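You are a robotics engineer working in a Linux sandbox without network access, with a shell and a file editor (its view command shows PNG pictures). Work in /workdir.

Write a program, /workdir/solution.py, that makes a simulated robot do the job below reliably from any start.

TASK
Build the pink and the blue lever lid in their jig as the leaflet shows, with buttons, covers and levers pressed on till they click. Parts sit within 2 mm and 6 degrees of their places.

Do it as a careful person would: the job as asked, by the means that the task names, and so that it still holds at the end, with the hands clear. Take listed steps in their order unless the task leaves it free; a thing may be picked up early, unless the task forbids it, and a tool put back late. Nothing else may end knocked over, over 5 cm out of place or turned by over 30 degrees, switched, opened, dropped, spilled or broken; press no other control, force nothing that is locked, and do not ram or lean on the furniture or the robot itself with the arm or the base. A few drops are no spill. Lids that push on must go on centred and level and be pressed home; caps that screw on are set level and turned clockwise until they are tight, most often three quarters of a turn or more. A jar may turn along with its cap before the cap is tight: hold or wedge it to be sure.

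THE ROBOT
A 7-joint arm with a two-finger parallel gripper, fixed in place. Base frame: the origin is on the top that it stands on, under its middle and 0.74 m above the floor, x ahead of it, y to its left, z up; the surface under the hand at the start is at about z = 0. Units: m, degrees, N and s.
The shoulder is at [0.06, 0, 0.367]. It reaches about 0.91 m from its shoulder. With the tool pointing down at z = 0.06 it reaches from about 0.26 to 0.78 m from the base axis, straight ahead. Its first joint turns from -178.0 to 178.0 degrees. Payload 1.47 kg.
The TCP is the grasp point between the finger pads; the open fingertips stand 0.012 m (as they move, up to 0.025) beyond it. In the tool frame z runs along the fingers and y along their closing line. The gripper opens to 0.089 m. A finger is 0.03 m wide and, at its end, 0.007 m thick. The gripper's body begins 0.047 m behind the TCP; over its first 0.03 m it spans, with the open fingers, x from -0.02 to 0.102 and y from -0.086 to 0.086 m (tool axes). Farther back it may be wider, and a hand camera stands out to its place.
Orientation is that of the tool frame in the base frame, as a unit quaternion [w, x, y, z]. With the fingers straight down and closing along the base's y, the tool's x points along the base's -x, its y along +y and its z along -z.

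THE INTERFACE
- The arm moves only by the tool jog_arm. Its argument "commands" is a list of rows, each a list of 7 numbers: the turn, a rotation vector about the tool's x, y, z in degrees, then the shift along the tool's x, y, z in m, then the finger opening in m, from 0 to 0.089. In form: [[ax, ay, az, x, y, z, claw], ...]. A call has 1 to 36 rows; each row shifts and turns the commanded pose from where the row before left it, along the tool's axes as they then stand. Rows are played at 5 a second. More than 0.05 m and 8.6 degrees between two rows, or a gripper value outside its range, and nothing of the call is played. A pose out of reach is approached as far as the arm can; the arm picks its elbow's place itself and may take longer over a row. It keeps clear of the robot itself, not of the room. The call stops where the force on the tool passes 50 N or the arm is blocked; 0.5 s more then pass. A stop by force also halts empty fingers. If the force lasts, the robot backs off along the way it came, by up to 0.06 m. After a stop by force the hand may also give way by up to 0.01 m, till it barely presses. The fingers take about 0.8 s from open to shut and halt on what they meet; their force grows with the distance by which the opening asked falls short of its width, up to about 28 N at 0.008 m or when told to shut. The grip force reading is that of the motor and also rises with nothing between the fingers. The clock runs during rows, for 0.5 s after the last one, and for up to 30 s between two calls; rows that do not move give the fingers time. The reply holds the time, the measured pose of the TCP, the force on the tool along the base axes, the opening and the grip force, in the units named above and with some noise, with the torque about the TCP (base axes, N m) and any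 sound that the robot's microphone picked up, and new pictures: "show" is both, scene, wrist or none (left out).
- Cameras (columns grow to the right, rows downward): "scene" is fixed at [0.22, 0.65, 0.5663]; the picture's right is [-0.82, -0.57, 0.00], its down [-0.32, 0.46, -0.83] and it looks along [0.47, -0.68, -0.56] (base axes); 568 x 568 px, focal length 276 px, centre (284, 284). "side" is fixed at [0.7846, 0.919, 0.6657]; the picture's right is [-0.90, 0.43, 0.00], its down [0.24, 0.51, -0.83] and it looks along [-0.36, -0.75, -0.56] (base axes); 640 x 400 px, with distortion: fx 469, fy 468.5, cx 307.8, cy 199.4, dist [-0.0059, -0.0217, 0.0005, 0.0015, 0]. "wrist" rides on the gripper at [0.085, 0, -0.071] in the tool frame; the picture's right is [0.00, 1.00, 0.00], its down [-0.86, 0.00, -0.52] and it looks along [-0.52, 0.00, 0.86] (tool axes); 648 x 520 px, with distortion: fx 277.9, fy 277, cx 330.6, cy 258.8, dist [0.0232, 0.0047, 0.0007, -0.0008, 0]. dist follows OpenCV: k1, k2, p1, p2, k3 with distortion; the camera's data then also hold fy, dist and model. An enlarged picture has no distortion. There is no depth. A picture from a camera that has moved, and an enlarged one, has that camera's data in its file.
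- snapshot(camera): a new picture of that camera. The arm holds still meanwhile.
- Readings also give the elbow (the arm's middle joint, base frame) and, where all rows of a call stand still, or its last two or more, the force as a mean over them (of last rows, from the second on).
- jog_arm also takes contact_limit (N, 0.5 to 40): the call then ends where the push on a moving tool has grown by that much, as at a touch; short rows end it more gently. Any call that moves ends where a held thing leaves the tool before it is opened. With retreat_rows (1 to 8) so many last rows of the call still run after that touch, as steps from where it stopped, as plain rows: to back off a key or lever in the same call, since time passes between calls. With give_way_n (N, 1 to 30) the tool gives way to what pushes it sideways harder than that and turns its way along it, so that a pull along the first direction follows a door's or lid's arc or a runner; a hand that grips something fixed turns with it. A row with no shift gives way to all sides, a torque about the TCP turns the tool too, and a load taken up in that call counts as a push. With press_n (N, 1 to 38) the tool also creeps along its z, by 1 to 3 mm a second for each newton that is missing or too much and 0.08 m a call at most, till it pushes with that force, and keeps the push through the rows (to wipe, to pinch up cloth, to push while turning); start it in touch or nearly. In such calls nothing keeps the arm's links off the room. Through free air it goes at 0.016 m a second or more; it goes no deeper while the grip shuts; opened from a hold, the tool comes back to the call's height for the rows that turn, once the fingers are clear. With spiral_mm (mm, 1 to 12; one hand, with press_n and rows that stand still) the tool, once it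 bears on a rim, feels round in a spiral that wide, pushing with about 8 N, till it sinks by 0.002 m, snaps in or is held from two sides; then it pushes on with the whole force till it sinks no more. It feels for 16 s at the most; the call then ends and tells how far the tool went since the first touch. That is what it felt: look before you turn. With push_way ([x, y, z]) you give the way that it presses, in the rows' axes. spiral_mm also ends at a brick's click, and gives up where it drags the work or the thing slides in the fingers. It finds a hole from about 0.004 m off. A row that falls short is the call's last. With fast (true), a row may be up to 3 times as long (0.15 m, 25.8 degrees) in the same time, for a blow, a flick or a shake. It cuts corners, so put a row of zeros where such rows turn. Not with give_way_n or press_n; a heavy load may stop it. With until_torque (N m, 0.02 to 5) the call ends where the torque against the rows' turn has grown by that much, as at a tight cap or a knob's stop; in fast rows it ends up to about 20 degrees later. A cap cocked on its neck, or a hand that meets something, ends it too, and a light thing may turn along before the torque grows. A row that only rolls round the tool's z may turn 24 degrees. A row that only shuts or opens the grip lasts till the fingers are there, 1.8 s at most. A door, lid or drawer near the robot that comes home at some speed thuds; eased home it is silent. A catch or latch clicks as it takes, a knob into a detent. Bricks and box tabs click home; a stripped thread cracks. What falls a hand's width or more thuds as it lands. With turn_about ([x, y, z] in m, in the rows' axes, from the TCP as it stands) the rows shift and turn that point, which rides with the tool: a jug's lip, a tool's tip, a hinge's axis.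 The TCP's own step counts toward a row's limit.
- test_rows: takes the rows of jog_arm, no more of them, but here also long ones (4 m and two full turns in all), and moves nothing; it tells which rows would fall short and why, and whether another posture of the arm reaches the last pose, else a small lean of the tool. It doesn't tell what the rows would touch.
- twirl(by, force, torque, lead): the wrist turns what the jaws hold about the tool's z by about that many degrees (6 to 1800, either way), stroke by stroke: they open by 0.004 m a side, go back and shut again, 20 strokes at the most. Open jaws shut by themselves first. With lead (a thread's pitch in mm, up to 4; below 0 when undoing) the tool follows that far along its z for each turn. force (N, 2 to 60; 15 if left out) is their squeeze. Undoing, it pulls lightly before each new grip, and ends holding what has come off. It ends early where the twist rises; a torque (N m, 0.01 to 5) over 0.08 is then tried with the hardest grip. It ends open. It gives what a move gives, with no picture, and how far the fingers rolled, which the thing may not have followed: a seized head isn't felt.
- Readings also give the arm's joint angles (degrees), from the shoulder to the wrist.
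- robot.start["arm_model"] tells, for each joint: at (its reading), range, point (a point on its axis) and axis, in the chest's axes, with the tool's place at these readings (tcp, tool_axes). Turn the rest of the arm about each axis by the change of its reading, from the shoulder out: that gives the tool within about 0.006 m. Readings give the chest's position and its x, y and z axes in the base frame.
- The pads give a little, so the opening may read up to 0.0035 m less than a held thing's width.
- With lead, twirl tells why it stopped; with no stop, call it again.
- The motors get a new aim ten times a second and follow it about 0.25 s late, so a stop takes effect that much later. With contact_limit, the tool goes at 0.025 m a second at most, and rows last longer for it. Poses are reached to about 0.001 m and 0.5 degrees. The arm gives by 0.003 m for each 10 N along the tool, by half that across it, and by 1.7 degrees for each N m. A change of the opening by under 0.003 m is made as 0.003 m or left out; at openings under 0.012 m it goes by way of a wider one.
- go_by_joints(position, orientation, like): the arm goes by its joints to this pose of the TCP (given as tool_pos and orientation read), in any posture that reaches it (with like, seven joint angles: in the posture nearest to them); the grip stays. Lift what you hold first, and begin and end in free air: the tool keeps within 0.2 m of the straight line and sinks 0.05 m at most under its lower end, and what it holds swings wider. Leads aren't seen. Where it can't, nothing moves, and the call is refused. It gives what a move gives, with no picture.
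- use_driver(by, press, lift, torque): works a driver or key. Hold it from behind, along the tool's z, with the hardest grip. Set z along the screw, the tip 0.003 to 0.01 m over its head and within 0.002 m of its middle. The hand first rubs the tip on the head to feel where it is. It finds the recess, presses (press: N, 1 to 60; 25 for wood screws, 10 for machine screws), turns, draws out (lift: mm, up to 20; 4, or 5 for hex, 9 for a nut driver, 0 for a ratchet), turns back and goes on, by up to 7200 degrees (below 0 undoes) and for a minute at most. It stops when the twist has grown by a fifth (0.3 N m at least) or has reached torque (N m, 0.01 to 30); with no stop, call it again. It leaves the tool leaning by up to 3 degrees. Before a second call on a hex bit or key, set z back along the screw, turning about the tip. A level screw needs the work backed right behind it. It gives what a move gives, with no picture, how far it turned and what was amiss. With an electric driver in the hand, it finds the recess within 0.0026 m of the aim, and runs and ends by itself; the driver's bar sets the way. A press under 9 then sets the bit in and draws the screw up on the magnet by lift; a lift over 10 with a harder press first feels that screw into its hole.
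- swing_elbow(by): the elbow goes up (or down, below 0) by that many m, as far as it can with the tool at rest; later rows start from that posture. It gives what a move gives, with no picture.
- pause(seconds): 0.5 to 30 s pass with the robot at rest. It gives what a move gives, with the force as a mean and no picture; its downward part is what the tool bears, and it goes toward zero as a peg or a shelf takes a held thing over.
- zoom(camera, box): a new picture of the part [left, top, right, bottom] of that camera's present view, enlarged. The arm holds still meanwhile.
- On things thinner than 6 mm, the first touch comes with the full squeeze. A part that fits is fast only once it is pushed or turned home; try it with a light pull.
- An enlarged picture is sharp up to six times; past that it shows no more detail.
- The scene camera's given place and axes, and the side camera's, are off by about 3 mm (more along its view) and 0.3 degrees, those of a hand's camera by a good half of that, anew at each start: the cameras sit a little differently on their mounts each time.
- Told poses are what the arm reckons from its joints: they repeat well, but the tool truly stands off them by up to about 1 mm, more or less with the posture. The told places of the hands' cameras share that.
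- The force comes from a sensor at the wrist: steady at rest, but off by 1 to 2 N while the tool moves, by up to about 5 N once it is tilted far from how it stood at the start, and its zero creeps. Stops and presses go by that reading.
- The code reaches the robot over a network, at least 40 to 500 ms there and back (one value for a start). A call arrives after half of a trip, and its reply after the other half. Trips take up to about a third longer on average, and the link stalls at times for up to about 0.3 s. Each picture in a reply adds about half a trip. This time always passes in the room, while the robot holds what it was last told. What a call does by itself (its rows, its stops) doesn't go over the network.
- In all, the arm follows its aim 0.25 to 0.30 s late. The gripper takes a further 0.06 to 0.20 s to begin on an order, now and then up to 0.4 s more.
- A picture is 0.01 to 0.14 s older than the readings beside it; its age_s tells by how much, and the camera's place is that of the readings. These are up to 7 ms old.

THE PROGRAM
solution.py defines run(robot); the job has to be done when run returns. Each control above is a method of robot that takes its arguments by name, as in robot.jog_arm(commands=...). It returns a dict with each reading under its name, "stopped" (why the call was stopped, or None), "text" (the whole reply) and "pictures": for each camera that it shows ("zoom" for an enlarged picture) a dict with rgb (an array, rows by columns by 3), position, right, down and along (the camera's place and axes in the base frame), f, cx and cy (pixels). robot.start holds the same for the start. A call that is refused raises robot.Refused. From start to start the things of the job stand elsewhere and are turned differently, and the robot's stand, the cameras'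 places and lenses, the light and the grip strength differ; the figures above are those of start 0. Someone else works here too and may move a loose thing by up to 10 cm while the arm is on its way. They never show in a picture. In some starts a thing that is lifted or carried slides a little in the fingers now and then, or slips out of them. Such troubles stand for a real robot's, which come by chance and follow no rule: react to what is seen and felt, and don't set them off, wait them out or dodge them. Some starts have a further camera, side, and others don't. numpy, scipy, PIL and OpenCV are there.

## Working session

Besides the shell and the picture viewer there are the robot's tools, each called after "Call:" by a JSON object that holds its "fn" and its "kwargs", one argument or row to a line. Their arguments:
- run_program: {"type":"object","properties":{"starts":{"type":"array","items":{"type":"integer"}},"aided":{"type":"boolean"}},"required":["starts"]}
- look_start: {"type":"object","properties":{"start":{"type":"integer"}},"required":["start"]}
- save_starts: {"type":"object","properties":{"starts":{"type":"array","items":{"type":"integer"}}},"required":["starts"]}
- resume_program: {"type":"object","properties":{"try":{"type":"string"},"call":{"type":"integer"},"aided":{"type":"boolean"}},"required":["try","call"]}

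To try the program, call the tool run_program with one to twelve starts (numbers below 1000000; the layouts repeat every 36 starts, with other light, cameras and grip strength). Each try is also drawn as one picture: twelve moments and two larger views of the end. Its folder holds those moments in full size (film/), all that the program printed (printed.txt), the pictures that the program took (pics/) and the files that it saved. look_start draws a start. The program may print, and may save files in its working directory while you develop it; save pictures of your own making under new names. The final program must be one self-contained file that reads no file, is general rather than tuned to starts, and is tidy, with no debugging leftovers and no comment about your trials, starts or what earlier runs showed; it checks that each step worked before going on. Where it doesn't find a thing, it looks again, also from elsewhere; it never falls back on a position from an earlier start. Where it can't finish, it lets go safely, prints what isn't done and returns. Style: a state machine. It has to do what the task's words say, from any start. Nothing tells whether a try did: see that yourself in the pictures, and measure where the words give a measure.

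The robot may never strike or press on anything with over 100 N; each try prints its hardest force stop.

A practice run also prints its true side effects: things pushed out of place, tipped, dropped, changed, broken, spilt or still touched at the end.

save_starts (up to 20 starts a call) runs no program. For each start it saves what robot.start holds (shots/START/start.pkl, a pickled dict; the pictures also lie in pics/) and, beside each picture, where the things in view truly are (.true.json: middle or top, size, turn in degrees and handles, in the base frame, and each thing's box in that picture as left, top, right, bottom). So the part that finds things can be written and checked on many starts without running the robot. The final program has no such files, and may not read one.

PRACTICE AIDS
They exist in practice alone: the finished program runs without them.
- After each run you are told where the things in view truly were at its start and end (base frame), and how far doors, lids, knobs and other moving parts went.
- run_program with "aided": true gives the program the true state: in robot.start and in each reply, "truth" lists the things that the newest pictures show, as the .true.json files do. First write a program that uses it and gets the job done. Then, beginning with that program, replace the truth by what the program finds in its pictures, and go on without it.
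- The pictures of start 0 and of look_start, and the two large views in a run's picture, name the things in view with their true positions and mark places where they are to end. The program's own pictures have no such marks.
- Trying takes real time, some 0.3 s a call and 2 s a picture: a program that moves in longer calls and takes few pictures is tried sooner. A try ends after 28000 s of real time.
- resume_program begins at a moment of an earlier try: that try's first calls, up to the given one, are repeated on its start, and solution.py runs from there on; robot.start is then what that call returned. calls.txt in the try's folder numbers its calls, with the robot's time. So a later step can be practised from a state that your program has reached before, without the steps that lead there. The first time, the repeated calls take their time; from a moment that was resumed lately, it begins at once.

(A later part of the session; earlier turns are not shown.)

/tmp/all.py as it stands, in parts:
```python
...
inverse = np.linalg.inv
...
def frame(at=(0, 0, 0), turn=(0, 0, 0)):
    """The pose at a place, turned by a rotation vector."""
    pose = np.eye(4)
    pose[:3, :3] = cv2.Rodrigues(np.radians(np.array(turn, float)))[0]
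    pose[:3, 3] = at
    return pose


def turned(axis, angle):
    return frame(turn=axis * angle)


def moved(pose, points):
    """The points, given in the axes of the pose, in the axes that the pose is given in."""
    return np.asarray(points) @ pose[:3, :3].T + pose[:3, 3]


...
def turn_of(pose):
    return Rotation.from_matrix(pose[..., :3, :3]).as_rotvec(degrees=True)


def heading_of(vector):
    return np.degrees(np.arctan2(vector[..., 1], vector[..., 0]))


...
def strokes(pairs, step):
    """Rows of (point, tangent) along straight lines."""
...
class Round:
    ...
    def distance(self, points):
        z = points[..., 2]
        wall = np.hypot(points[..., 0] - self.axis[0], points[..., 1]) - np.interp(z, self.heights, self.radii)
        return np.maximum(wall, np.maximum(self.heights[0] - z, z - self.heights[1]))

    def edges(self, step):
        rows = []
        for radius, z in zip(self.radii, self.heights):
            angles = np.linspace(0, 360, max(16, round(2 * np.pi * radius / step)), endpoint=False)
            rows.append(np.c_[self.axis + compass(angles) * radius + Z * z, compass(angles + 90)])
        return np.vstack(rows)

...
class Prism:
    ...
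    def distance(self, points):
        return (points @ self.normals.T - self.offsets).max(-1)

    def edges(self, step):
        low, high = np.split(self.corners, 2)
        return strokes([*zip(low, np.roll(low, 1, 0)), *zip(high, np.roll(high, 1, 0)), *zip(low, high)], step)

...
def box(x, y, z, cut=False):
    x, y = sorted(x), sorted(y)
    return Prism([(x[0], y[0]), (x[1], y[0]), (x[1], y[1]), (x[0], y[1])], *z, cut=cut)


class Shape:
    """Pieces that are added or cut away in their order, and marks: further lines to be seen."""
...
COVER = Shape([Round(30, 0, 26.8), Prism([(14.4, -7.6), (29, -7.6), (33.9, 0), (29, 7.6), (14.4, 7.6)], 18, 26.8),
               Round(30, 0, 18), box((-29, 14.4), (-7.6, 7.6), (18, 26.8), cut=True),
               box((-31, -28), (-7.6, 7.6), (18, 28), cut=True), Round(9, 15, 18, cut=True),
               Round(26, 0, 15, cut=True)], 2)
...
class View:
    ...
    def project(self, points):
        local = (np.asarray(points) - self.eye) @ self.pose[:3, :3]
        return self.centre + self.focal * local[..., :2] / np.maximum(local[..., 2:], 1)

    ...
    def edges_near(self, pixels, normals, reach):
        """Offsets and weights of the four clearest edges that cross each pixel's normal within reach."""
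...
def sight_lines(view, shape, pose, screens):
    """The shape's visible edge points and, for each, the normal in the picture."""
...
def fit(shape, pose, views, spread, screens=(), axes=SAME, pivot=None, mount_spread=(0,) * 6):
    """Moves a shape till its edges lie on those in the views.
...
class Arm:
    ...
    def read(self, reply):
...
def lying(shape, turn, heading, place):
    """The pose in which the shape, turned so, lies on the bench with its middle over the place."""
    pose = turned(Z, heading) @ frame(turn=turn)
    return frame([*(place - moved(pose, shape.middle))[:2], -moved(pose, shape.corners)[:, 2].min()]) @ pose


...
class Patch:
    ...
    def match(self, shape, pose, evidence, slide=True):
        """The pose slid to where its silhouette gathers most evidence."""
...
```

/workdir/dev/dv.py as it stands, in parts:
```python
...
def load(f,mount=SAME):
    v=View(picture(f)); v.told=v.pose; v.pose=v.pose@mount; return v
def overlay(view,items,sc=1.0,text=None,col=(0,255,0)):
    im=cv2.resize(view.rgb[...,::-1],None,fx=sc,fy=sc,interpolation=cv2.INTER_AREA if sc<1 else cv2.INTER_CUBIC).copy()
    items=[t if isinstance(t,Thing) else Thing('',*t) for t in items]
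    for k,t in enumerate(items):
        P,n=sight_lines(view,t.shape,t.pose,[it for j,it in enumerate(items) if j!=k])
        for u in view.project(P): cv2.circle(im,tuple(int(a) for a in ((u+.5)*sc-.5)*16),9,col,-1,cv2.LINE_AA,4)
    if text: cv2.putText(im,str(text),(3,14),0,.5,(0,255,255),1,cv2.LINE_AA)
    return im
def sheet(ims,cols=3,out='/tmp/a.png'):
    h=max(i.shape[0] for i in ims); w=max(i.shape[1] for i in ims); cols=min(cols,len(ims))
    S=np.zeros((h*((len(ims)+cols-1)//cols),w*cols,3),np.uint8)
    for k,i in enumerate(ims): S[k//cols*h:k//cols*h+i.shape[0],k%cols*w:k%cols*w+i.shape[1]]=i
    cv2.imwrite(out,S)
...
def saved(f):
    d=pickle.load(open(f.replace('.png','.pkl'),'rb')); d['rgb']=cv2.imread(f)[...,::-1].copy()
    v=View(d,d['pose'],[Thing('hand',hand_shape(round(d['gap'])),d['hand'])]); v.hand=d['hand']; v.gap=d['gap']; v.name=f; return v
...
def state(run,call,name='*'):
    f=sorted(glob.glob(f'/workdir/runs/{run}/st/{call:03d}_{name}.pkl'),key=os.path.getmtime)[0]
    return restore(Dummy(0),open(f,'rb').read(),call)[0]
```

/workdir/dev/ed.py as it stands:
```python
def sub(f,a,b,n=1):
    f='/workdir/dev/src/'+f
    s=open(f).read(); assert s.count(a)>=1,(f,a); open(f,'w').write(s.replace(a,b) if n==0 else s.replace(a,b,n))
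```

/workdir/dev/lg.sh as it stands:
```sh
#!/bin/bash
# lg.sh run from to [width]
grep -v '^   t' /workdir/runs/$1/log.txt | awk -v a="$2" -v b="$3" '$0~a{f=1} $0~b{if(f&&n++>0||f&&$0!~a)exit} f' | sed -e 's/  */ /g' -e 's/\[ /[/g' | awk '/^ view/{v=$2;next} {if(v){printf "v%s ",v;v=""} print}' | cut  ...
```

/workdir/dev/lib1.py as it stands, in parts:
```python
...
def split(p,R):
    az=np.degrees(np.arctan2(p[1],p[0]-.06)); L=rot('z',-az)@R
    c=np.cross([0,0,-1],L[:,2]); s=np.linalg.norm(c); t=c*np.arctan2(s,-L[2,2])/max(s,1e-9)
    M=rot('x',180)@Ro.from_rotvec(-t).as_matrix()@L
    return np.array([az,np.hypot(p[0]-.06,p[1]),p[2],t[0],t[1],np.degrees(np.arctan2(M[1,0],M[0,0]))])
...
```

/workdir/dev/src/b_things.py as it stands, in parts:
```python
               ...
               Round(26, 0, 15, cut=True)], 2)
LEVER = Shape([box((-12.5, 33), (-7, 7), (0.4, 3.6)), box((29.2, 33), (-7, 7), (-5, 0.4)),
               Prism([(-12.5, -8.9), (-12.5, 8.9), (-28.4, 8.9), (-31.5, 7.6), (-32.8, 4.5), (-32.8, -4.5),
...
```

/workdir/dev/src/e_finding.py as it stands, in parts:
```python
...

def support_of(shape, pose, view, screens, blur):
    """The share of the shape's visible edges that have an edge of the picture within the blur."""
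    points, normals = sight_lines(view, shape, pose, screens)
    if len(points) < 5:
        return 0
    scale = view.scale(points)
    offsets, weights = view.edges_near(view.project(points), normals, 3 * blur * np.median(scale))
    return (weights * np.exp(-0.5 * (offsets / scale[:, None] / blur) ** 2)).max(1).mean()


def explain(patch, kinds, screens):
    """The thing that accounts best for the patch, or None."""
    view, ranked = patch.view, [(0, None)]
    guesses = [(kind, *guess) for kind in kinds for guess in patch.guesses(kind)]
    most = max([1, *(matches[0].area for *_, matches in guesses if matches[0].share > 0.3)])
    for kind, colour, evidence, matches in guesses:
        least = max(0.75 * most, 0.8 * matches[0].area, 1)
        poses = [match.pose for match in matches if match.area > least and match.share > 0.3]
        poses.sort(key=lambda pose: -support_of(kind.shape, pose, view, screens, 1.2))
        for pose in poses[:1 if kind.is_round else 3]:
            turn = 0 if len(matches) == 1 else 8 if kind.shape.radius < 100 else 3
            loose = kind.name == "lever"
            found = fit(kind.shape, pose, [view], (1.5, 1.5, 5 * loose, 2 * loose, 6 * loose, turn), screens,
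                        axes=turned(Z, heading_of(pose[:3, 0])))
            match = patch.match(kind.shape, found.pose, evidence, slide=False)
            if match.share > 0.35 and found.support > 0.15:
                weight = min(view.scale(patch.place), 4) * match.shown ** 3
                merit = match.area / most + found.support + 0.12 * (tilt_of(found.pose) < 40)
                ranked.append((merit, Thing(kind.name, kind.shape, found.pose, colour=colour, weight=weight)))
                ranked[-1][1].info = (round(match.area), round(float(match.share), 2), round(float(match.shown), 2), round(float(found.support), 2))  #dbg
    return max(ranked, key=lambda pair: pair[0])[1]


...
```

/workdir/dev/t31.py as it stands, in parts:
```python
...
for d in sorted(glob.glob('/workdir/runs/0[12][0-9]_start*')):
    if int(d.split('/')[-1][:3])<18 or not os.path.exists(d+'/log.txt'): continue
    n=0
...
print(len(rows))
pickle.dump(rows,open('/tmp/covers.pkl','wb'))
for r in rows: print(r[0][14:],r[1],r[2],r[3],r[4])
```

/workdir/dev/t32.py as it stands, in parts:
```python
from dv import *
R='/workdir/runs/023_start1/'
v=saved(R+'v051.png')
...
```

View /tmp/a.png

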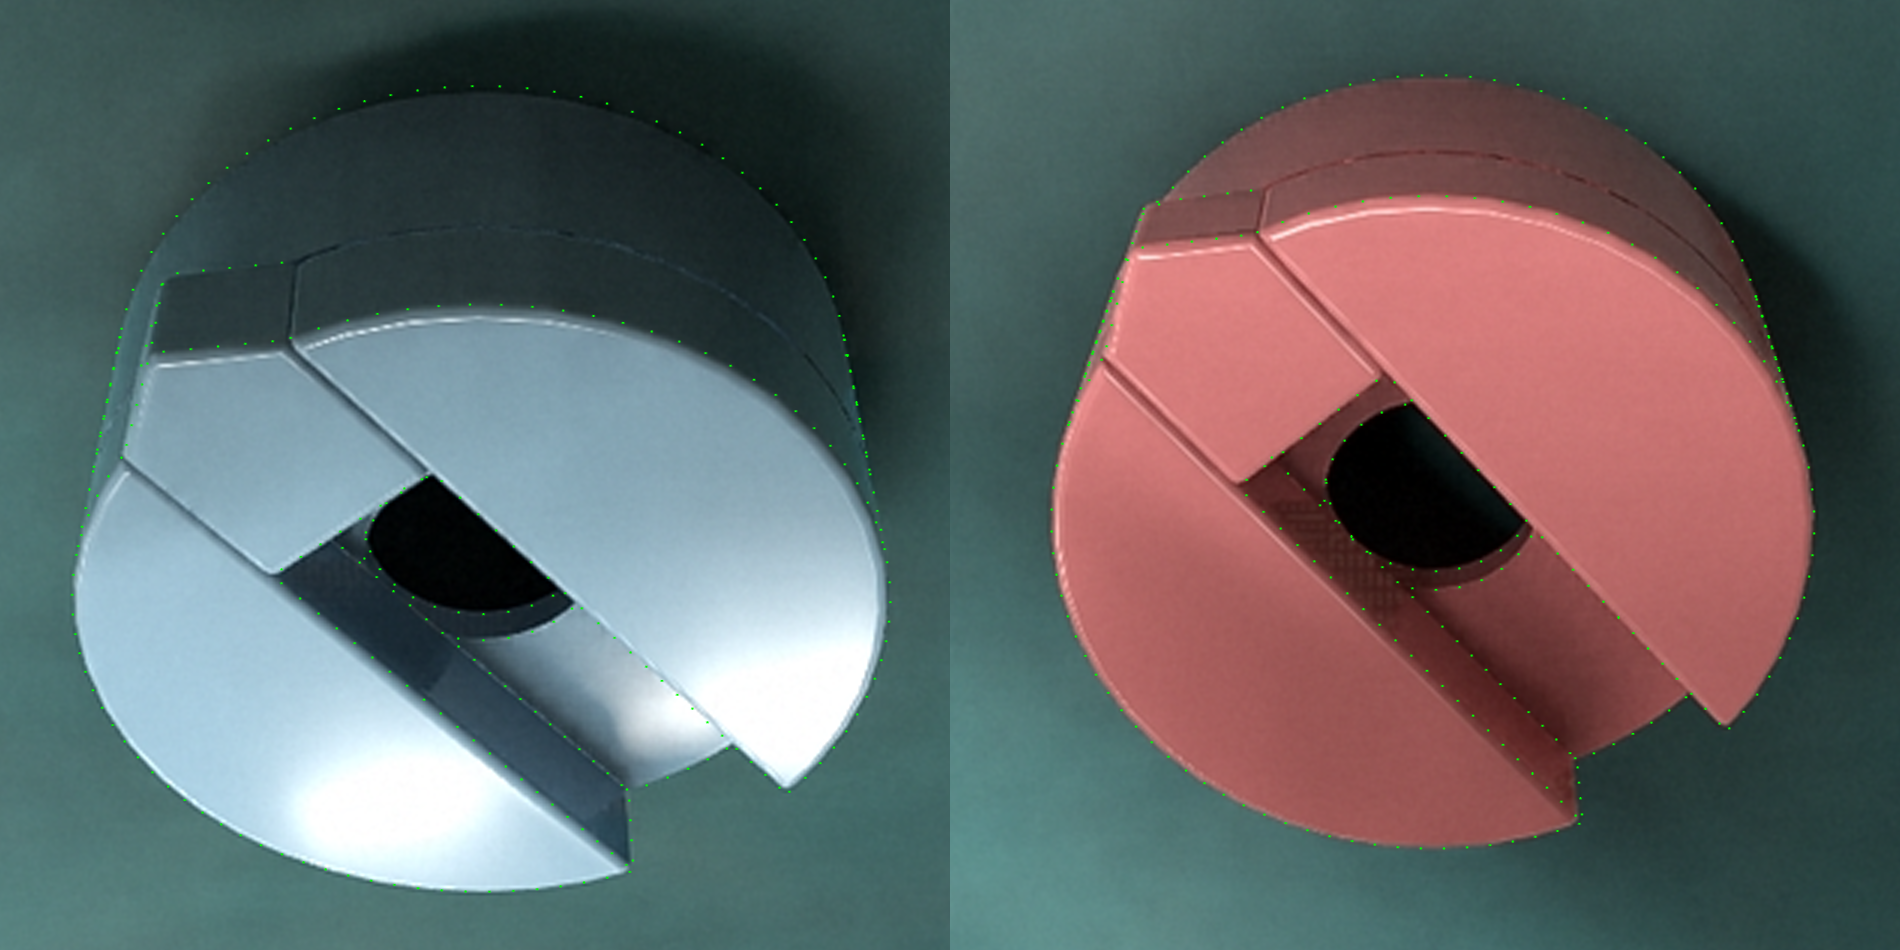

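```bash
cd /workdir/dev; cat > t33.py <<'E'
from dv import *
import re
rows=pickle.load(open('/tmp/covers.pkl','rb'))
def supports(view,pose,blur):
    points, normals = sight_lines(view, COVER, pose, [])
    scale = view.scale(points)
    offsets, weights = view.edges_near(view.project(points), normals, 3 * blur * np.median(scale))
    s=(weights * np.exp(-0.5 * (offsets / scale[:, None] / blur) ** 2)).max(1)
    return points,s
from scipy.spatial import cKDTree
allpts=COVER.edges[:,:3]
seam=strokes([((14.4,y,26.8),(29,y,26.8)) for y in (7.6,-7.6)],1)[:,:3]
tree=cKDTree(np.vstack([allpts,seam])*(-1,-1,1))
def telling(view,pose,blur):
    p,s=supports(view,pose,blur)
    l=moved(inverse(pose),p)
    k=(tree.query(l)[0]>1.5)&(l[:,2]>17)&(abs(l[:,1])<8)
    return s[k].mean(),k.sum()
out=[]
for d,n,c,p,w in rows:
    if p[2]>1: continue
    if d.endswith('023_start1') and n==51: p=p.copy(); p[5]+=180
    v=saved(d+'/v%03d.png'%n); P=frame(p[:3],p[3:])
    r=[]
    for blur in (0.5,0.9):
        a,b=telling(v,P,blur),telling(v,P@turned(Z,180),blur)
        r+= [a[0],b[0]]
    out.append((r[0]-r[1],r[2]-r[3],d[14:],n,c,w,np.round(r,2),a[1],b[1]))
for o in sorted(out)[:14]: print(np.round(o[:2],2),*o[2:])
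print(np.median([o[0] for o in out]),np.median([o[1] for o in out]))
# held and seated views
import zlib
for d in sorted(glob.glob('/workdir/runs/023_start*')):
    L=open(d+'/log.txt').read().split('\n'); n=0
    for i,l in enumerate(L):
        if l.startswith('   view'): n=int(l.split()[1])
        m=re.match(r'STATE (insert|press) cover (\w+) \d+ s call (\d+)',l)
        if m:
            job=state(d.split('/')[-1],int(m.group(3)),m.group(1)); v=saved(d+'/v%03d.png'%n)
            P=v.hand@job.pilot.load.pose if m.group(1)=='insert' else job.part.pose
            print(d[14:],m.group(1),m.group(2),*(np.round([telling(v,Q,b)[0] for Q in (P,P@turned(Z,180))],2) for b in (0.5,0.9)))
E
python3 t33.py
```

```text
[0.3 0.3] 023_start3 53 blue 3.8 [0.5 0.2 0.6 0.3] 33 32
[0.3 0.3] 022_start5 126 blue 1.7 [0.5 0.3 0.6 0.4] 30 31
[0.3 0.3] 023_start3 9 blue 1.4 [0.3 0.  0.4 0.1] 33 33
[0.3 0.3] 018_start4 59 blue 3.8 [0.5 0.2 0.6 0.3] 33 32
[0.3 0.3] 022_start5 96 pink 1.4 [0.3 0.  0.4 0.1] 33 33
[0.3 0.3] 022_start5 7 pink 1.4 [0.3 0.  0.4 0.1] 33 33
[0.3 0.4] 018_start2 16 pink 1.7 [0.5 0.2 0.7 0.3] 27 24
[0.3 0.3] 022_start5 142 pink 1.4 [0.3 0.  0.4 0.1] 33 33
[0.3 0.3] 018_start2 12 blue 1.8 [0.5 0.1 0.5 0.2] 33 33
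[0.3 0.3] 022_start5 74 blue 1.8 [0.4 0.1 0.5 0.2] 30 27
[0.3 0.3] 018_start3 9 blue 1.4 [0.4 0.  0.5 0.1] 33 33
[0.3 0.3] 018_start1 76 blue 1.4 [0.4 0.1 0.5 0.1] 33 33
[0.3 0.4] 018_start4 15 pink 1.4 [0.4 0.1 0.5 0.1] 33 33
[0.3 0.3] 018_start1 74 blue 1.4 [0.4 0.1 0.5 0.1] 33 33
0.5163408273371043 0.5288419831681592
023_start1 insert pink [0.6 0.1] [0.6 0.1]
023_start1 press pink [0.6 0.1] [0.6 0.1]
023_start1 insert blue [0.3 0.7] [0.4 0.7]
023_start1 press blue [0.1 0.6] [0.1 0.7]
023_start3 insert pink [0.6 0.1] [0.6 0.2]
023_start3 press pink [0.6 0.1] [0.6 0.1]
023_start3 insert blue [0.5 0.2] [0.6 0.3]
023_start3 press blue [0.6 0.2] [0.6 0.3]
023_start6 insert pink [0.5 0.1] [0.6 0.1]
023_start6 press pink [0.5 0.1] [0.6 0.2]
023_start6 insert blue [0.6 0.1] [0.6 0.1]
023_start6 press blue [0.5 0.1] [0.6 0.1]
023_start7 insert pink [0.5 0.1] [0.6 0.1]
023_start7 press pink [0.5 0.1] [0.6 0.2]
023_start7 insert blue [0.5 0.2] [0.6 0.2]
023_start7 press blue [0.5 0.1] [0.6 0.1]
```

```bash
cd /workdir/dev; python3 - <<'E'
from ed import sub
sub('e_finding.py','''def support_of(shape, pose, view, screens, blur):
    """The share of the shape's visible edges that have an edge of the picture within the blur."""
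    points, normals = sight_lines(view, shape, pose, screens)
    if len(points) < 5:
        return 0
''','''def support_of(shape, pose, view, screens, blur, zone=None):
    """The share of the shape's visible edges, or of those in a zone, that have an edge of the picture within the blur."""
    points, normals = sight_lines(view, shape, pose, screens)
    if zone:
        inside = zone.distance(moved(inverse(pose), points)) < 0
        points, normals = points[inside], normals[inside]
    if len(points) < 5:
        return 0
''')
sub('e_finding.py','''def explain(patch''','''def pointed(cover, view):
    """A cover's pose, or that pose turned by half: whichever has pointer and open end where the view shows them."""
    return max((cover.pose, cover.pose @ turned(Z, 180)), key=lambda pose: support_of(COVER, pose, view, (), 0.8, SLOT_ENDS))


def explain(patch''')
sub('b_things.py','''LEVER = Shape(''','''SLOT_ENDS = Shape([box((-40, 40), (-7, 7), (17, 28)), box((-12, 12), (-8, 8), (16, 29), cut=True)])
LEVER = Shape(''')
E
cat > t33.py <<'E'
from dv import *
import re
rows=pickle.load(open('/tmp/covers.pkl','rb'))
def telling(v,P,b): return support_of(COVER,P,v,(),b,SLOT_ENDS)
out=[]
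for d,n,c,p,w in rows:
    if p[2]>1: continue
    if d.endswith('023_start1') and n==51: p=p.copy(); p[5]+=180
    v=saved(d+'/v%03d.png'%n); P=frame(p[:3],p[3:])
    a,b=telling(v,P,.8),telling(v,P@turned(Z,180),.8)
    out.append((a-b,a,b,d[14:],n,c,w))
for o in sorted(out)[:8]: print('%.2f %.2f %.2f'%o[:3],*o[3:])
print(np.median([o[0] for o in out]))
for d in sorted(glob.glob('/workdir/runs/023_start*')):
    L=open(d+'/log.txt').read().split('\n'); n=0
    for i,l in enumerate(L):
        if l.startswith('   view'): n=int(l.split()[1])
        m=re.match(r'STATE (insert|press) cover (\w+) \d+ s call (\d+)',l)
        if m:
            job=state(d.split('/')[-1],int(m.group(3)),m.group(1)); v=saved(d+'/v%03d.png'%n)
            P=v.hand@job.pilot.load.pose if m.group(1)=='insert' else job.part.pose
            print(d[14:],m.group(1),m.group(2),*('%.2f'%telling(v,Q,.8) for Q in (P,P@turned(Z,180))))
E
python3 t33.py; ./lg.sh 023_start1 'STATE choose lever pink' 'XXX' 200 | head -150
```

```text
0.38 0.68 0.31 018_start4 59 blue 3.8
0.39 0.68 0.29 023_start3 53 blue 3.8
0.44 0.52 0.08 018_start3 9 blue 1.4
0.45 0.53 0.08 022_start5 96 pink 1.4
0.45 0.53 0.08 022_start5 7 pink 1.4
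0.45 0.54 0.09 022_start5 142 pink 1.4
0.45 0.52 0.07 023_start3 9 blue 1.4
0.46 0.57 0.11 023_start3 8 blue 1.4
0.6254925376127365
023_start1 insert pink 0.69 0.08
023_start1 press pink 0.71 0.07
023_start1 insert blue 0.33 0.76
023_start1 press blue 0.09 0.67
023_start3 insert pink 0.63 0.11
023_start3 press pink 0.65 0.11
023_start3 insert blue 0.51 0.33
023_start3 press blue 0.63 0.25
023_start6 insert pink 0.68 0.17
023_start6 press pink 0.66 0.23
023_start6 insert blue 0.56 0.07
023_start6 press blue 0.63 0.07
023_start7 insert pink 0.54 0.13
023_start7 press pink 0.59 0.21
023_start7 insert blue 0.61 0.17
023_start7 press blue 0.61 0.11
STATE choose lever pink 506 s call 347
plan lever [238.1 538.3 1.4 5.5 -4.9 114.2] [69.8 547.2 27. -0. -0. 44.5] open 31.8 cost 1.3 True
STATE approach lever pink 506 s call 347
v54  seen lever pale [238. 538.6 2. 5.2 -2.4 114.8] (942, 0.92, 1.0, 0.76) w3.8; doubts
v55  stereo [238.1 538.8 2.7 4.4 -5. 114.8] 0.65; [238.1 538.9 2.7 4.4 -4.9 114.8] 0.65; [238.1 538.9 2.8 4.5 -4.9 114.8] 0.65;
plan lever [238.1 538.8 2.7 4.4 -5. 114.8] [69.8 547.9 27.5 -0. -0. 45.1] open 31.8 cost 1.1 True
STATE grasp lever pink 515 s call 356
grasped 18.1 [0.4 -0.4 -0.3 0.1 -0.1 -0.1]
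STATE carry lever pink 518 s call 359
STATE line_up lever pink 522 s call 361
v56 held [-0.1 0. -0.2] [0. -0.4 -0. ] 0.53
base cover [0.9 1.1 0. ] [0. 0. -0.3] 0.52
STATE insert lever pink 524 s call 363
hook at 0.5 [-0.1 0.1 1.5]
insert 0 height 62.6 off [0.2 0.2 1.4 0. 0. 0. ]
STATE release lever pink 533 s call 369
v57 seated [0.7 -0.4 -0. 0. -9. 0.8] 0.56 235
STATE press lever pink 537 s call 373
pressed 1 force 29.4 [0.6 0.8 -1.1]
STATE next_step lever pink 564 s call 390
STATE choose lever blue 564 s call 390
plan lever [439.1 35.7 5.8 -75.5 71.1 -56.1] [5.4 384.4 26.3 1.1 -28. 2.3] open 79.8 cost 42.6 False
STATE approach lever blue 564 s call 390
v58  seen rest black [407.8 59.9 0. 0. 0. 0.1] (1402, 0.88, 1.0, 0.5) w3.7; lever pale [442.2 34.8 10.3 -74.2 65.8 -62.1] (408, 0.95, 1.0, 0.57) w3.7; doubts
v59  stereo [445.5 35. 8.8 -72.5 66. -61.2] 0.44; [445.5 35. 8.9 -72.5 66. -61.2] 0.44; [442.2 32.9 17.6 -74.7 67.7 -59.4] 0.52;
plan lever [442.2 32.9 17.6 -74.7 67.7 -59.4] [4.9 384.9 36.7 -1.5 28. 3. ] open 79.8 cost 30.8 False
v60  seen doubts [432. 44.]
TROUBLE it is no longer where it was
STATE recover lever blue 580 s call 406
STATE choose lever blue 581 s call 407
v61  seen rest black [407.5 60.1 0. -0. -0. -179.9] (1403, 0.89, 1.0, 0.54) w1.6 (old); lever pale [442.1 34.1 8.1 -70.9 64.4 -62.1] (410, 0.63, 1.0, 0.71) w1.6; doubts
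STATE inspect lever blue 586 s call 411
v62  seen rest black [407.5 59.7 0. -0. -0. -179.7] (1816, 0.93, 1.0, 0.52) w3.1; lever pale [442.1 34.6 12.2 -72.8 65.6 -61.6] (469, 0.94, 1.0, 0.61) w3.0; doubts
v63  stereo [442. 34.2 6.9 -73.5 66.4 -61. ] 0.55; [441.7 34. 6.6 -71.1 64.5 -62. ] 0.57; [442.4 33.8 17.2 -73.7 65.6 -61.8] 0.42;
STATE choose lever blue 597 s call 419
TROUBLE the hand cannot get at it
STATE recover lever blue 598 s call 419
STATE choose lever blue 599 s call 420
v64  seen rest black [406.5 59.4 0. 0. 0. 0.2] (1509, 0.88, 1.0, 0.48) w1.7 (old); lever pale [441. 35. 12. -72. 63.7 -63.9] (603, 0.94, 1.0, 0.74) w1.6; doubts
plan lever [441. 35. 12. -72. 63.7 -63.9] [5.3 384.6 26.5 -0. -0. 2. ] open 79.8 cost 33.5 False
STATE approach lever blue 602 s call 423
v65  seen rest black [408.1 59.8 0. 0. 0. 0.2] (1029, 0.79, 1.0, 0.48) w3.7; lever pale [442. 34.5 8.2 -73.3 64.4 -61.8] (594, 0.85, 0.85, 0.54) w2.4; doubts
v66  stereo [441.9 34.5 8.3 -71.2 63.8 -62.2] 0.54; [441.9 34.5 8.3 -71.3 63.8 -62.2] 0.54; [445. 33.6 13.8 -72.6 66.5 -60.5] 0.49;
STATE choose lever blue 614 s call 434
TROUBLE the hand cannot get at it
STATE recover lever blue 615 s call 434
STATE choose lever blue 616 s call 435
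v67  seen rest black [407.6 60.1 0. 0. 0. 0.1] (1403, 0.89, 1.0, 0.54) w1.6 (old); lever pale [442.2 34.2 8.6 -71. 64.5 -62.2] (393, 0.61, 1.0, 0.7) w1.6; doubts
STATE inspect lever blue 621 s call 439
v68  seen rest black [407. 59.9 0. 0. 0. 0.3] (1819, 0.93, 1.0, 0.52) w3.1; lever pale [441.6 34.8 12.1 -72.9 65.6 -61.8] (485, 0.94, 1.0, 0.61) w3.0; doubts
v69  stereo [441.6 34.9 12.3 -70. 65.2 -60.4] 0.49; [441.8 35. 14.3 -73.1 65.8 -61.3] 0.51; [441.8 34. 15.7 -73.9 64.7 -62.8] 0.51;
STATE choose lever blue 632 s call 447
plan lever [441.8 35. 14.3 -73.1 65.8 -61.3] [5.2 384.7 35.5 -1.2 28. 2.5] open 72.8 cost 35.7 False
STATE approach lever blue 632 s call 447
v70  seen doubts [432. 45.]
TROUBLE it is no longer where it was
STATE recover lever blue 639 s call 452
STATE choose lever blue 640 s call 453
v71  seen rest black [407.5 60.3 0. 0. 0. 0.2] (1395, 0.88, 1.0, 0.54) w1.6 (old); lever pale [442.2 34.3 8.3 -71.1 64.3 -62.1] (407, 0.63, 1.0, 0.71) w1.6; doubts
STATE inspect lever blue 644 s call 457
v72  seen rest black [407. 60.3 0. 0. 0. 0.1] (1812, 0.93, 1.0, 0.52) w3.1; lever pale [441.6 35.1 12.1 -72.9 65.7 -61.8] (470, 0.95, 1.0, 0.62) w3.0; doubts
v73  stereo [441.3 35. 9.4 -71.6 64.2 -62.4] 0.54; [441.3 35.1 9.7 -71.5 64.3 -62.4] 0.54; [441.5 35.1 11.8 -72.2 66.5 -60.3] 0.50;
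STATE choose lever blue 654 s call 465
plan lever [441.3 35.1 9.7 -71.5 64.3 -62.4] [5.3 385.6 28.9 1.2 -28. 2.5] open 79.8 cost 42.4 False
STATE approach lever blue 654 s call 465
v74  seen rest black [407.4 60.1 0. 0. 0. 0.2] (1399, 0.88, 1.0, 0.51) w3.6; lever pale [441.8 35.1 10.5 -72.8 65.8 -62. ] (434, 0.93, 1.0, 0.57) w3.6; doubts
v75  stereo [442. 34.5 6.9 -73.1 65.7 -61.6] 0.50; [442. 36.5 17.5 -71.1 66.7 -59.9] 0.49; [442.5 33.4 19.9 -71.5 66.6 -60. ] 0.55;
plan lever [442.5 33.4 19.9 -71.5 66.6 -60. ] [5. 385.3 39.1 -1.3 28. 2.7] open 79.8 cost 39.4 False
v76  seen doubts [432. 45.]
TROUBLE it is no longer where it was
STATE recover lever blue 670 s call 481
STATE choose lever blue 671 s call 482
v77  seen rest black [407.7 60.4 0. -0. -0. -179.9] (1398, 0.88, 1.0, 0.55) w1.6 (old); lever pale [442.3 34.4 8.1 -71. 64.3 -62.2] (408, 0.63, 1.0, 0.71) w1.6; doubts
STATE inspect lever blue 676 s call 486
v78  seen rest black [407.3 59.9 0. 0. 0. 0.3] (1812, 0.93, 1.0, 0.51) w3.1; lever pale [441.9 34.8 12.1 -72.7 65.6 -61.7] (490, 0.95, 1.0, 0.6) w3.0; doubts
v79  stereo [441.9 34.7 10.7 -72.6 66.6 -60.2] 0.53; [441.9 34.8 11.2 -72.4 66.6 -60.1] 0.53; [441.9 34.7 11.5 -73.1 65.9 -61.3] 0.55;
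STATE choose lever blue 686 s call 494
plan lever [441.9 34.7 11.5 -73.1 65.9 -61.3] [5.2 386.2 30.7 1.2 -28. 2.5] open 79.8 cost 42.9 False
STATE approach lever blue 686 s call 494
v80  seen rest black [407.3 60. 0. 0. 0. 0.2] (1400, 0.88, 1.0, 0.5) w3.5; lever pale [441.7 35. 10.7 -73. 66.2 -61.5] (437, 0.95, 1.0, 0.59) w3.6; doubts
v81  stereo [441.9 34.6 8.5 -72.8 66.3 -60.9] 0.50; [442.2 33. 12.3 -74.9 64.7 -63.2] 0.49; [442.4 32.8 17.9 -71.6 66.7 -59.9] 0.50;
plan lever [442.4 32.8 17.9 -71.6 66.7 -59.9] [4.9 386.5 37.1 1.3 -28. 2.7] open 79.8 cost 39.8 False
STATE grasp lever blue 698 s call 505
grasped 65.5 [0.3 -0.4 0.4 0. -0. -0.1]
STATE set_down lever blue 702 s call 509
TROUBLE it slipped out of the fingers
STATE recover lever blue 710 s call 513
STATE choose lever blue 711 s call 514
v82  seen lever pale [481.2 -69.4 1.5 7.3 -7.2 133. ] (1144, 0.96, 1.0, 0.73) w1.7; rest black [407.6 59.4 0. 0. 0. 0.1] (1214, 0.8, 1.0, 0.61) w1.4 (old); doubts
plan lever [481.2 -69.4 1.5 7.3 -7.2 133. ] [-11.5 448.8 27. -0. 0. -35.5] open 31.8 cost 2.0 True
STATE approach lever blue 716 s call 518
v83  seen lever pale [481.2 -70.2 0.7 1.9 -1.8 132.3] (794, 0.92, 1.0, 0.64) w4.0; doubts
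v84  stereo [483.7 -73.1 4. -7.1 1.3 132. ] 0.52; [484.7 -74. 4.5 -9.8 1.5 132.2] 0.51; [484.7 -74.1 4.6 -9.9 1.5 132.2] 0.51;
plan lever [483.7 -73.1 4. -7.1 1.3 132. ] [-11.9 451. 33.9 -0. 0. -35.9] open 31.8 cost 1.1 True
STATE grasp lever blue 723 s call 527
grasped 18.1 [-0.1 0. 0. 0. 0. -0.2]
STATE carry lever blue 727 s call 531
STATE line_up lever blue 733 s call 535
v85 held [0. -0.1 0.6] [0. -0.3 0.3] 0.52
base cover [-0.7 0.2 0. ] [0. 0. 0.1] 0.43
STATE insert lever blue 734 s call 537
TROUBLE the arm stopped in row 2: the held thing left the tool; the commanded pose is now the measured one
STATE give_up lever blue 736 s call 538
```

```bash
cd /workdir/dev; cat > t30.py <<'E'
from dv import *
R='/workdir/runs/023_start1/'
ims=[overlay(saved(R+'v%03d.png'%n),[],0.8,n) for n in (58,59,60,62,65,83,84,85)]
sheet(ims,4)
E
python3 t30.py; tail -12 ../runs/023_start1/log.txt | cut -c1-220; for i in $(seq 0 17); do python3 - <<E
import json,glob
seen={}
for f in glob.glob('/workdir/shots/$i/pics/*.true.json')+glob.glob('/workdir/shots/$i/*.true.json'):
    j=json.load(open(f)); j=j if isinstance(j,list) else j.get('things',j)
    for t in j:
        if 'lever' in t['name']: seen[tuple(t['middle'])]=1
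print($i,list(seen))
E
done
```

```text
   t749.9 [ 66.  390.1 111.   -4.8  -2.5 114.4] J [  66.   11.    1.  147.  -15.   20. -100.] F [ 0.5 -0.4 -0.6] g18.1   
   t750.7 [ 65.9 383.5 111.3  -4.8  -2.5 114.2] J [  65.   10.    1.  149.  -15.   19. -100.] F [ 0.7 -0.3 -0.4] g18.1   
STATE line_up lever blue 733 s call 535
   t751.8 [ 66.  383.7 111.2  -4.8  -2.5 114.2] J [  65.   10.    1.  149.  -15.   20. -100.] F [ 0.7 -0.1 -0.4] g18.1   
   view 85
held [ 0.  -0.1  0.6] [ 0.  -0.3  0.3] 0.52
base cover [-0.7  0.2  0. ] [0.  0.  0.1] 0.43
STATE insert lever blue 734 s call 537
   t753.1 [ 62.4 345.7 110.5   2.7   1.3 118.4] J [  55.    6.    7.  153.    5.   22. -124.] F [ 0.5 -0.8  1. ] g0.0  stopped in row 2: the held thing left the tool; the commanded pose is now the measured one 
TROUBLE the arm stopped in row 2: the held thing left the tool; the commanded pose is now the measured one
STATE give_up lever blue 736 s call 538
   t754.1 [ 62.4 344.5 171.1   2.6   1.2 118.4] J [  54.   -6.    7.  153.    6.   35. -124.] F [ 0.6 -0.5 -0.6] g0.0   Traceback (most recent call last):
  File "<stdin>", line 6, in <module>
KeyError: 'middle'
Traceback (most recent call last):
  File "<stdin>", line 6, in <module>
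KeyError: 'middle'
Traceback (most recent call last):
  File "<stdin>", line 6, in <module>
KeyError: 'middle'
Traceback (most recent call last):
  File "<stdin>", line 6, in <module>
KeyError: 'middle'
Traceback (most recent call last):
  File "<stdin>", line 6, in <module>
KeyError: 'middle'
Traceback (most recent call last):
  File "<stdin>", line 6, in <module>
KeyError: 'middle'
Traceback (most recent call last):
  File "<stdin>", line 6, in <module>
KeyError: 'middle'
Traceback (most recent call last):
  File "<stdin>", line 6, in <module>
KeyError: 'middle'
Traceback (most recent call last):
  File "<stdin>", line 6, in <module>
KeyError: 'middle'
Traceback (most recent call last):
  File "<stdin>", line 6, in <module>
KeyError: 'middle'
Traceback (most recent call last):
  File "<stdin>", line 6, in <module>
KeyError: 'middle'
Traceback (most recent call last):
  File "<stdin>", line 6, in <module>
KeyError: 'middle'
Traceback (most recent call last):
  File "<stdin>", line 6, in <module>
KeyError: 'middle'
Traceback (most recent call last):
  File "<stdin>", line 6, in <module>
KeyError: 'middle'
Traceback (most recent call last):
  File "<stdin>", line 6, in <module>
KeyError: 'middle'
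Traceback (most recent call last):
  File "<stdin>", line 6, in <module>
KeyError: 'middle'
Traceback (most recent call last):
  File "<stdin>", line 6, in <module>
KeyError: 'middle'
Traceback (most recent call last):
  File "<stdin>", line 6, in <module>
KeyError: 'middle'
```

View /tmp/a.png

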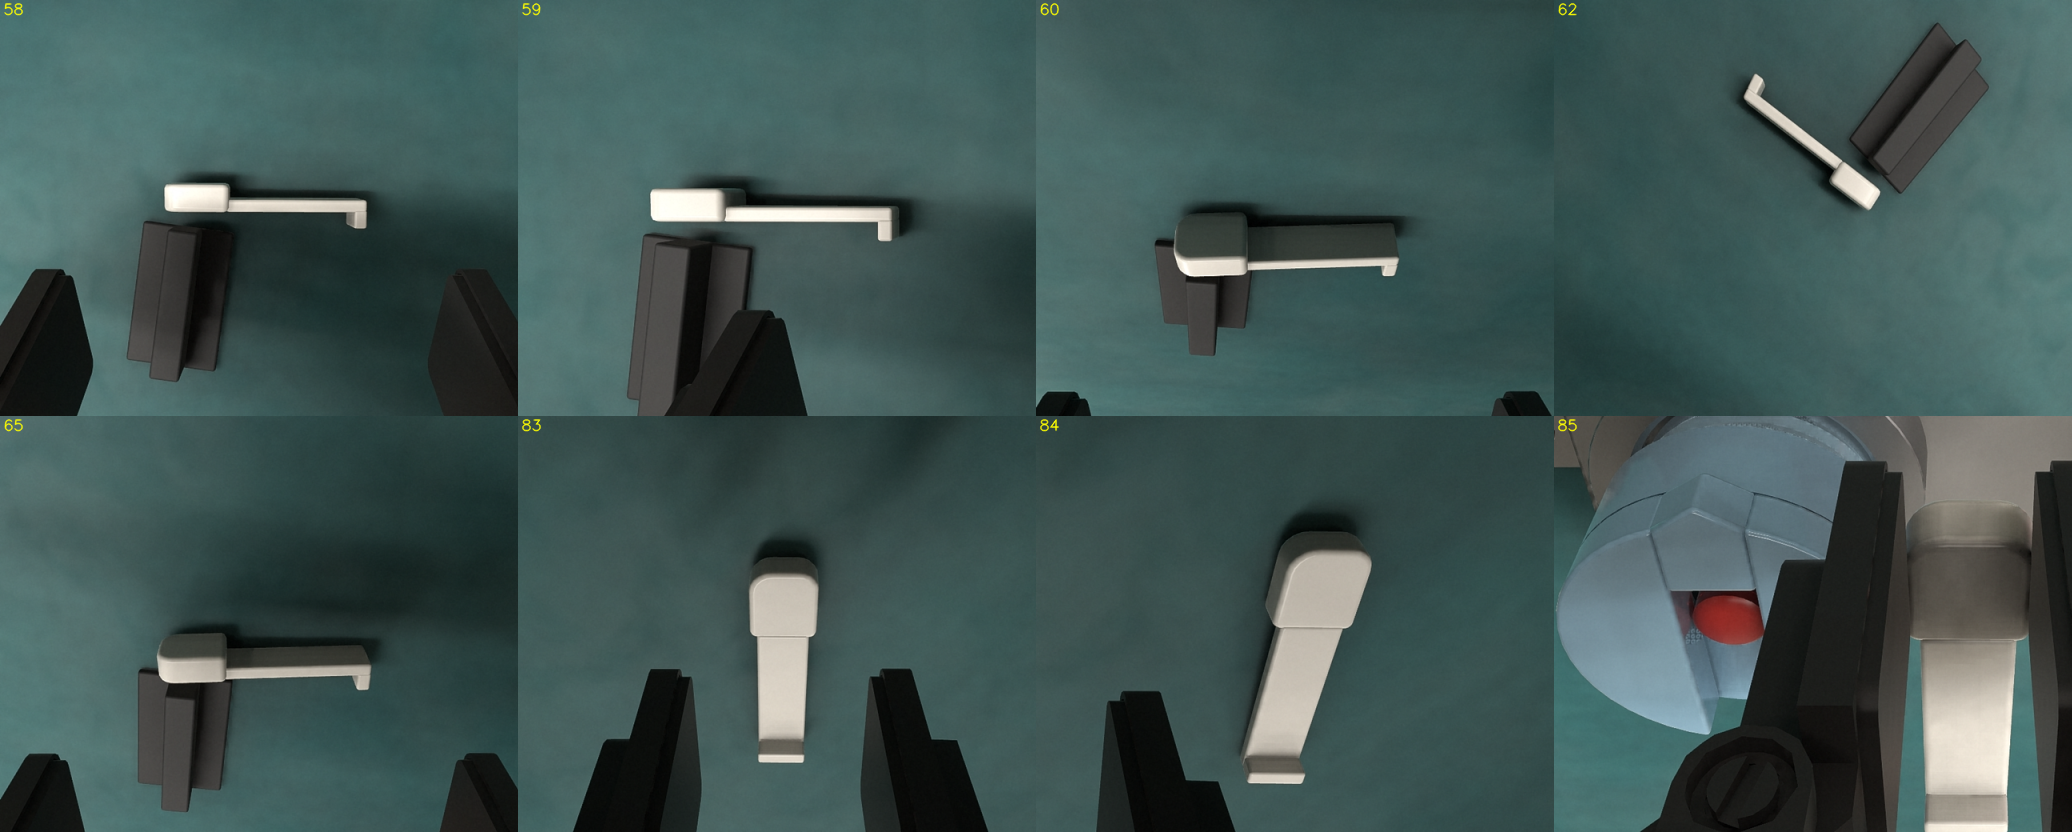

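```bash
cd /workdir/dev; cat > t34.py <<'E'
from dv import *
import re
R='/workdir/runs/023_start1/'
vs=[saved(R+'v%03d.png'%n) for n in (83,84)]
def rel(p): 
    h=heading_of(p[:3,0]); return np.r_[moved(p,LEVER.middle),h,turn_of(turned(Z,-h)@p)].round(1)
for turn in ((0,-5,0),(180,0,0),turn_of(turned(Y,6)@turned(X,180)),turn_of(turned(Y,-6)@turned(X,180))):
    p=lying(LEVER,turn,132,np.array([481.2,-70.2,0]))
    for sp in ((3,3,0.3,0.5,0.5,3),(3,3,3,6,8,3)):
        f=fit(LEVER,p,vs,sp,axes=turned(Z,132)); print(np.round(turn),sp,rel(f.pose),'%.2f'%f.support,'low %.1f'%moved(f.pose,LEVER.corners)[:,2].min(), 'pitch %.1f'%np.degrees(np.arcsin(f.pose[2,0])))
ims=[overlay(v,[(LEVER,f.pose)],2)[250:1000,350:950] for v in vs]
sheet(ims)
# all stereo pairs
rows=[]
for d in sorted(glob.glob('/workdir/runs/0[12][0-9]_start*')):
    if int(d.split('/')[-1][:3])<18 or not os.path.exists(d+'/log.txt'): continue
    n=0
    for l in open(d+'/log.txt'):
        if l.startswith('   view'): n=int(l.split()[1])
        if l.startswith('  seen'): last=l
        if l.startswith('  stereo'):
            m=re.findall(r'\[([^\]]*)\] ([\d.]+);',l); p=np.array(max(m,key=lambda a:a[1])[0].split(),float)
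            rows.append((d,n,p)); print(d[14:],n,rel(frame(p[:3],p[3:])),max(a[1] for a in m))
pickle.dump(rows,open('/tmp/levers.pkl','wb'))
E
python3 t34.py; cat truth.py | head -30
```

```text
[ 0 -5  0] (3, 3, 0.3, 0.5, 0.5, 3) [481.2 -70.3   4.3 132.3  -0.   -5.4  -0. ] 0.44 low 0.1 pitch 5.4
[ 0 -5  0] (3, 3, 3, 6, 8, 3) [481.5 -70.6   3.2 132.2  -0.1  -1.3  -0. ] 0.48 low -2.9 pitch 1.3
[180   0   0] (3, 3, 0.3, 0.5, 0.5, 3) [ 481.1  -70.3    6.7  132.2 -179.9    0.     0.6] 0.37 low -0.0 pitch -0.4
[180   0   0] (3, 3, 3, 6, 8, 3) [481.6 -70.7   6.  132.3 179.1   0.1 -10.1] 0.65 low 0.4 pitch -6.4
[180.   0.  -9.] (3, 3, 0.3, 0.5, 0.5, 3) [481.4 -70.7   5.8 132.2 179.5   0.   -9.8] 0.64 low 0.4 pitch -6.3
[180.   0.  -9.] (3, 3, 3, 6, 8, 3) [481.6 -70.7   6.  132.3 179.1   0.1 -10.1] 0.65 low 0.4 pitch -6.4
[180.  -0.   9.] (3, 3, 0.3, 0.5, 0.5, 3) [482.  -71.4  10.2 132.6 179.7  -0.    9.4] 0.29 low 0.1 pitch 6.0
[180.  -0.   9.] (3, 3, 3, 6, 8, 3) [481.6 -70.7   6.1 132.3 179.1   0.1 -10.1] 0.65 low 0.5 pitch -6.4
018_start0 69 [554.4 379.4   4.4 -49.1   0.2  -4.7   0. ] 0.69
018_start0 82 [303.3 365.2   5.7 -34.2   1.2  -3.9   0. ] 0.62
018_start0 84 [303.9 364.7   4.3 -34.    0.8  -4.8   0. ] 0.68
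018_start0 88 [466.4  62.4   5.1 -44.4  -1.6  -5.5  -0.1] 0.67
018_start2 58 [472.7 129.3   4.3  69.3  -1.5  -5.2  -0.1] 0.63
018_start2 62 [ 261.1 -317.6   17.6  -44.9   -1.8   -0.4   -0. ] 0.66
018_start2 64 [ 328.1 -216.2    4.5   51.4   -1.2   -5.1   -0.1] 0.69
018_start2 66 [ 327.9 -216.4    3.8   51.5   -1.    -4.8   -0. ] 0.72
018_start4 63 [ 265.5 -367.3    5.1   75.3   -1.6   -5.8   -0.1] 0.54
018_start4 67 [  19.1 -392.2    5.5 -110.4   -2.4   -2.9   -0.1] 0.67
018_start4 69 [   9.6 -475.1    4.   -96.5    0.4   -5.2    0. ] 0.80
018_start4 71 [  10.  -475.1    4.2  -96.2   -2.1   -5.4   -0.1] 0.67
022_start5 150 [478.5 380.4  11.2 -58.8   1.5 -14.2   0.2] 0.58
022_start5 152 [466.3 412.    4.9 -45.2   0.8  -4.5   0. ] 0.61
022_start5 168 [466.3 411.9   5.2 -45.2  -3.1  -6.   -0.2] 0.59
022_start5 178 [ 193.3 -321.7    4.9 -146.8    1.6   -4.7    0.1] 0.70
022_start5 180 [ 252.6 -351.9    5.2   28.3   -0.1   -4.4   -0. ] 0.67
022_start5 182 [ 252.7 -351.9    4.8   28.3   -0.4   -4.5   -0. ] 0.66
022_start5 184 [ 231.4 -373.4    4.9   25.2   -0.7   -4.4   -0. ] 0.67
022_start5 186 [ 230.7 -373.3    4.    25.1   -0.2   -5.    -0. ] 0.61
023_start1 55 [238.1 538.7   4.5 115.   -1.6  -5.4  -0.1] 0.65
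023_start1 59 [443.9  33.   17.5 -82.  -94.5   1.9   2.1] 0.52
023_start1 63 [443.4  34.1   6.6 -82.2 -89.7   1.7   1.7] 0.57
023_start1 66 [443.6  34.6   8.3 -81.9 -89.4   1.4   1.4] 0.54
023_start1 69 [443.5  35.1  14.2 -82.2 -92.    1.4   1.4] 0.51
023_start1 73 [443.   35.1   9.4 -82.2 -89.8   1.2   1.2] 0.54
023_start1 75 [444.2  33.5  19.8 -82.3 -91.6   2.9   3. ] 0.55
023_start1 79 [443.6  34.8  11.4 -82.3 -92.    1.4   1.5] 0.55
023_start1 81 [443.6  34.7   8.4 -82.4 -92.2   1.8   1.9] 0.50
023_start1 84 [483.5 -72.9   5.7 132.1  -1.3   5.6   0.1] 0.52
023_start3 57 [734.3 211.4   3.8  -2.5  -2.3  -5.1  -0.1] 0.62
023_start3 61 [ 343.2 -347.4    5.   150.1    1.8   -4.7    0.1] 0.66
023_start6 58 [694.6 255.8   4.9 107.4   2.2  -4.8   0.1] 0.57
023_start6 62 [ 271.8 -198.6    6.3 -138.8    0.4   -7.8    0. ] 0.72
023_start7 61 [ 665.4  170.4    4.3 -121.2    1.4   -4.9    0.1] 0.65
023_start7 65 [ 273.4 -328.3    5.    78.5    0.8   -4.7    0. ] 0.61
023_start7 67 [ 268.5 -391.5    5.4   28.7    0.5   -4.3    0. ] 0.63
023_start7 69 [ 269.4 -391.1    4.1   28.9    0.5   -4.8    0. ] 0.68
023_start7 71 [ 247.6 -411.9    4.7   24.9    0.5   -4.7    0. ] 0.66
023_start7 73 [ 247.5 -411.5    4.7   24.9   -0.4   -5.1   -0. ] 0.63
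import json,glob,numpy as np
def things(i):
    out=[]
    for f in sorted(glob.glob(f'/workdir/shots/{i}/pics/*.true.json')):
        for t in json.load(open(f))['things']:
            if not any(o['name']==t['name'] and np.linalg.norm(np.array(o['centre'])-t['centre'])<0.004 for o in out): out.append(t)
    return out
```

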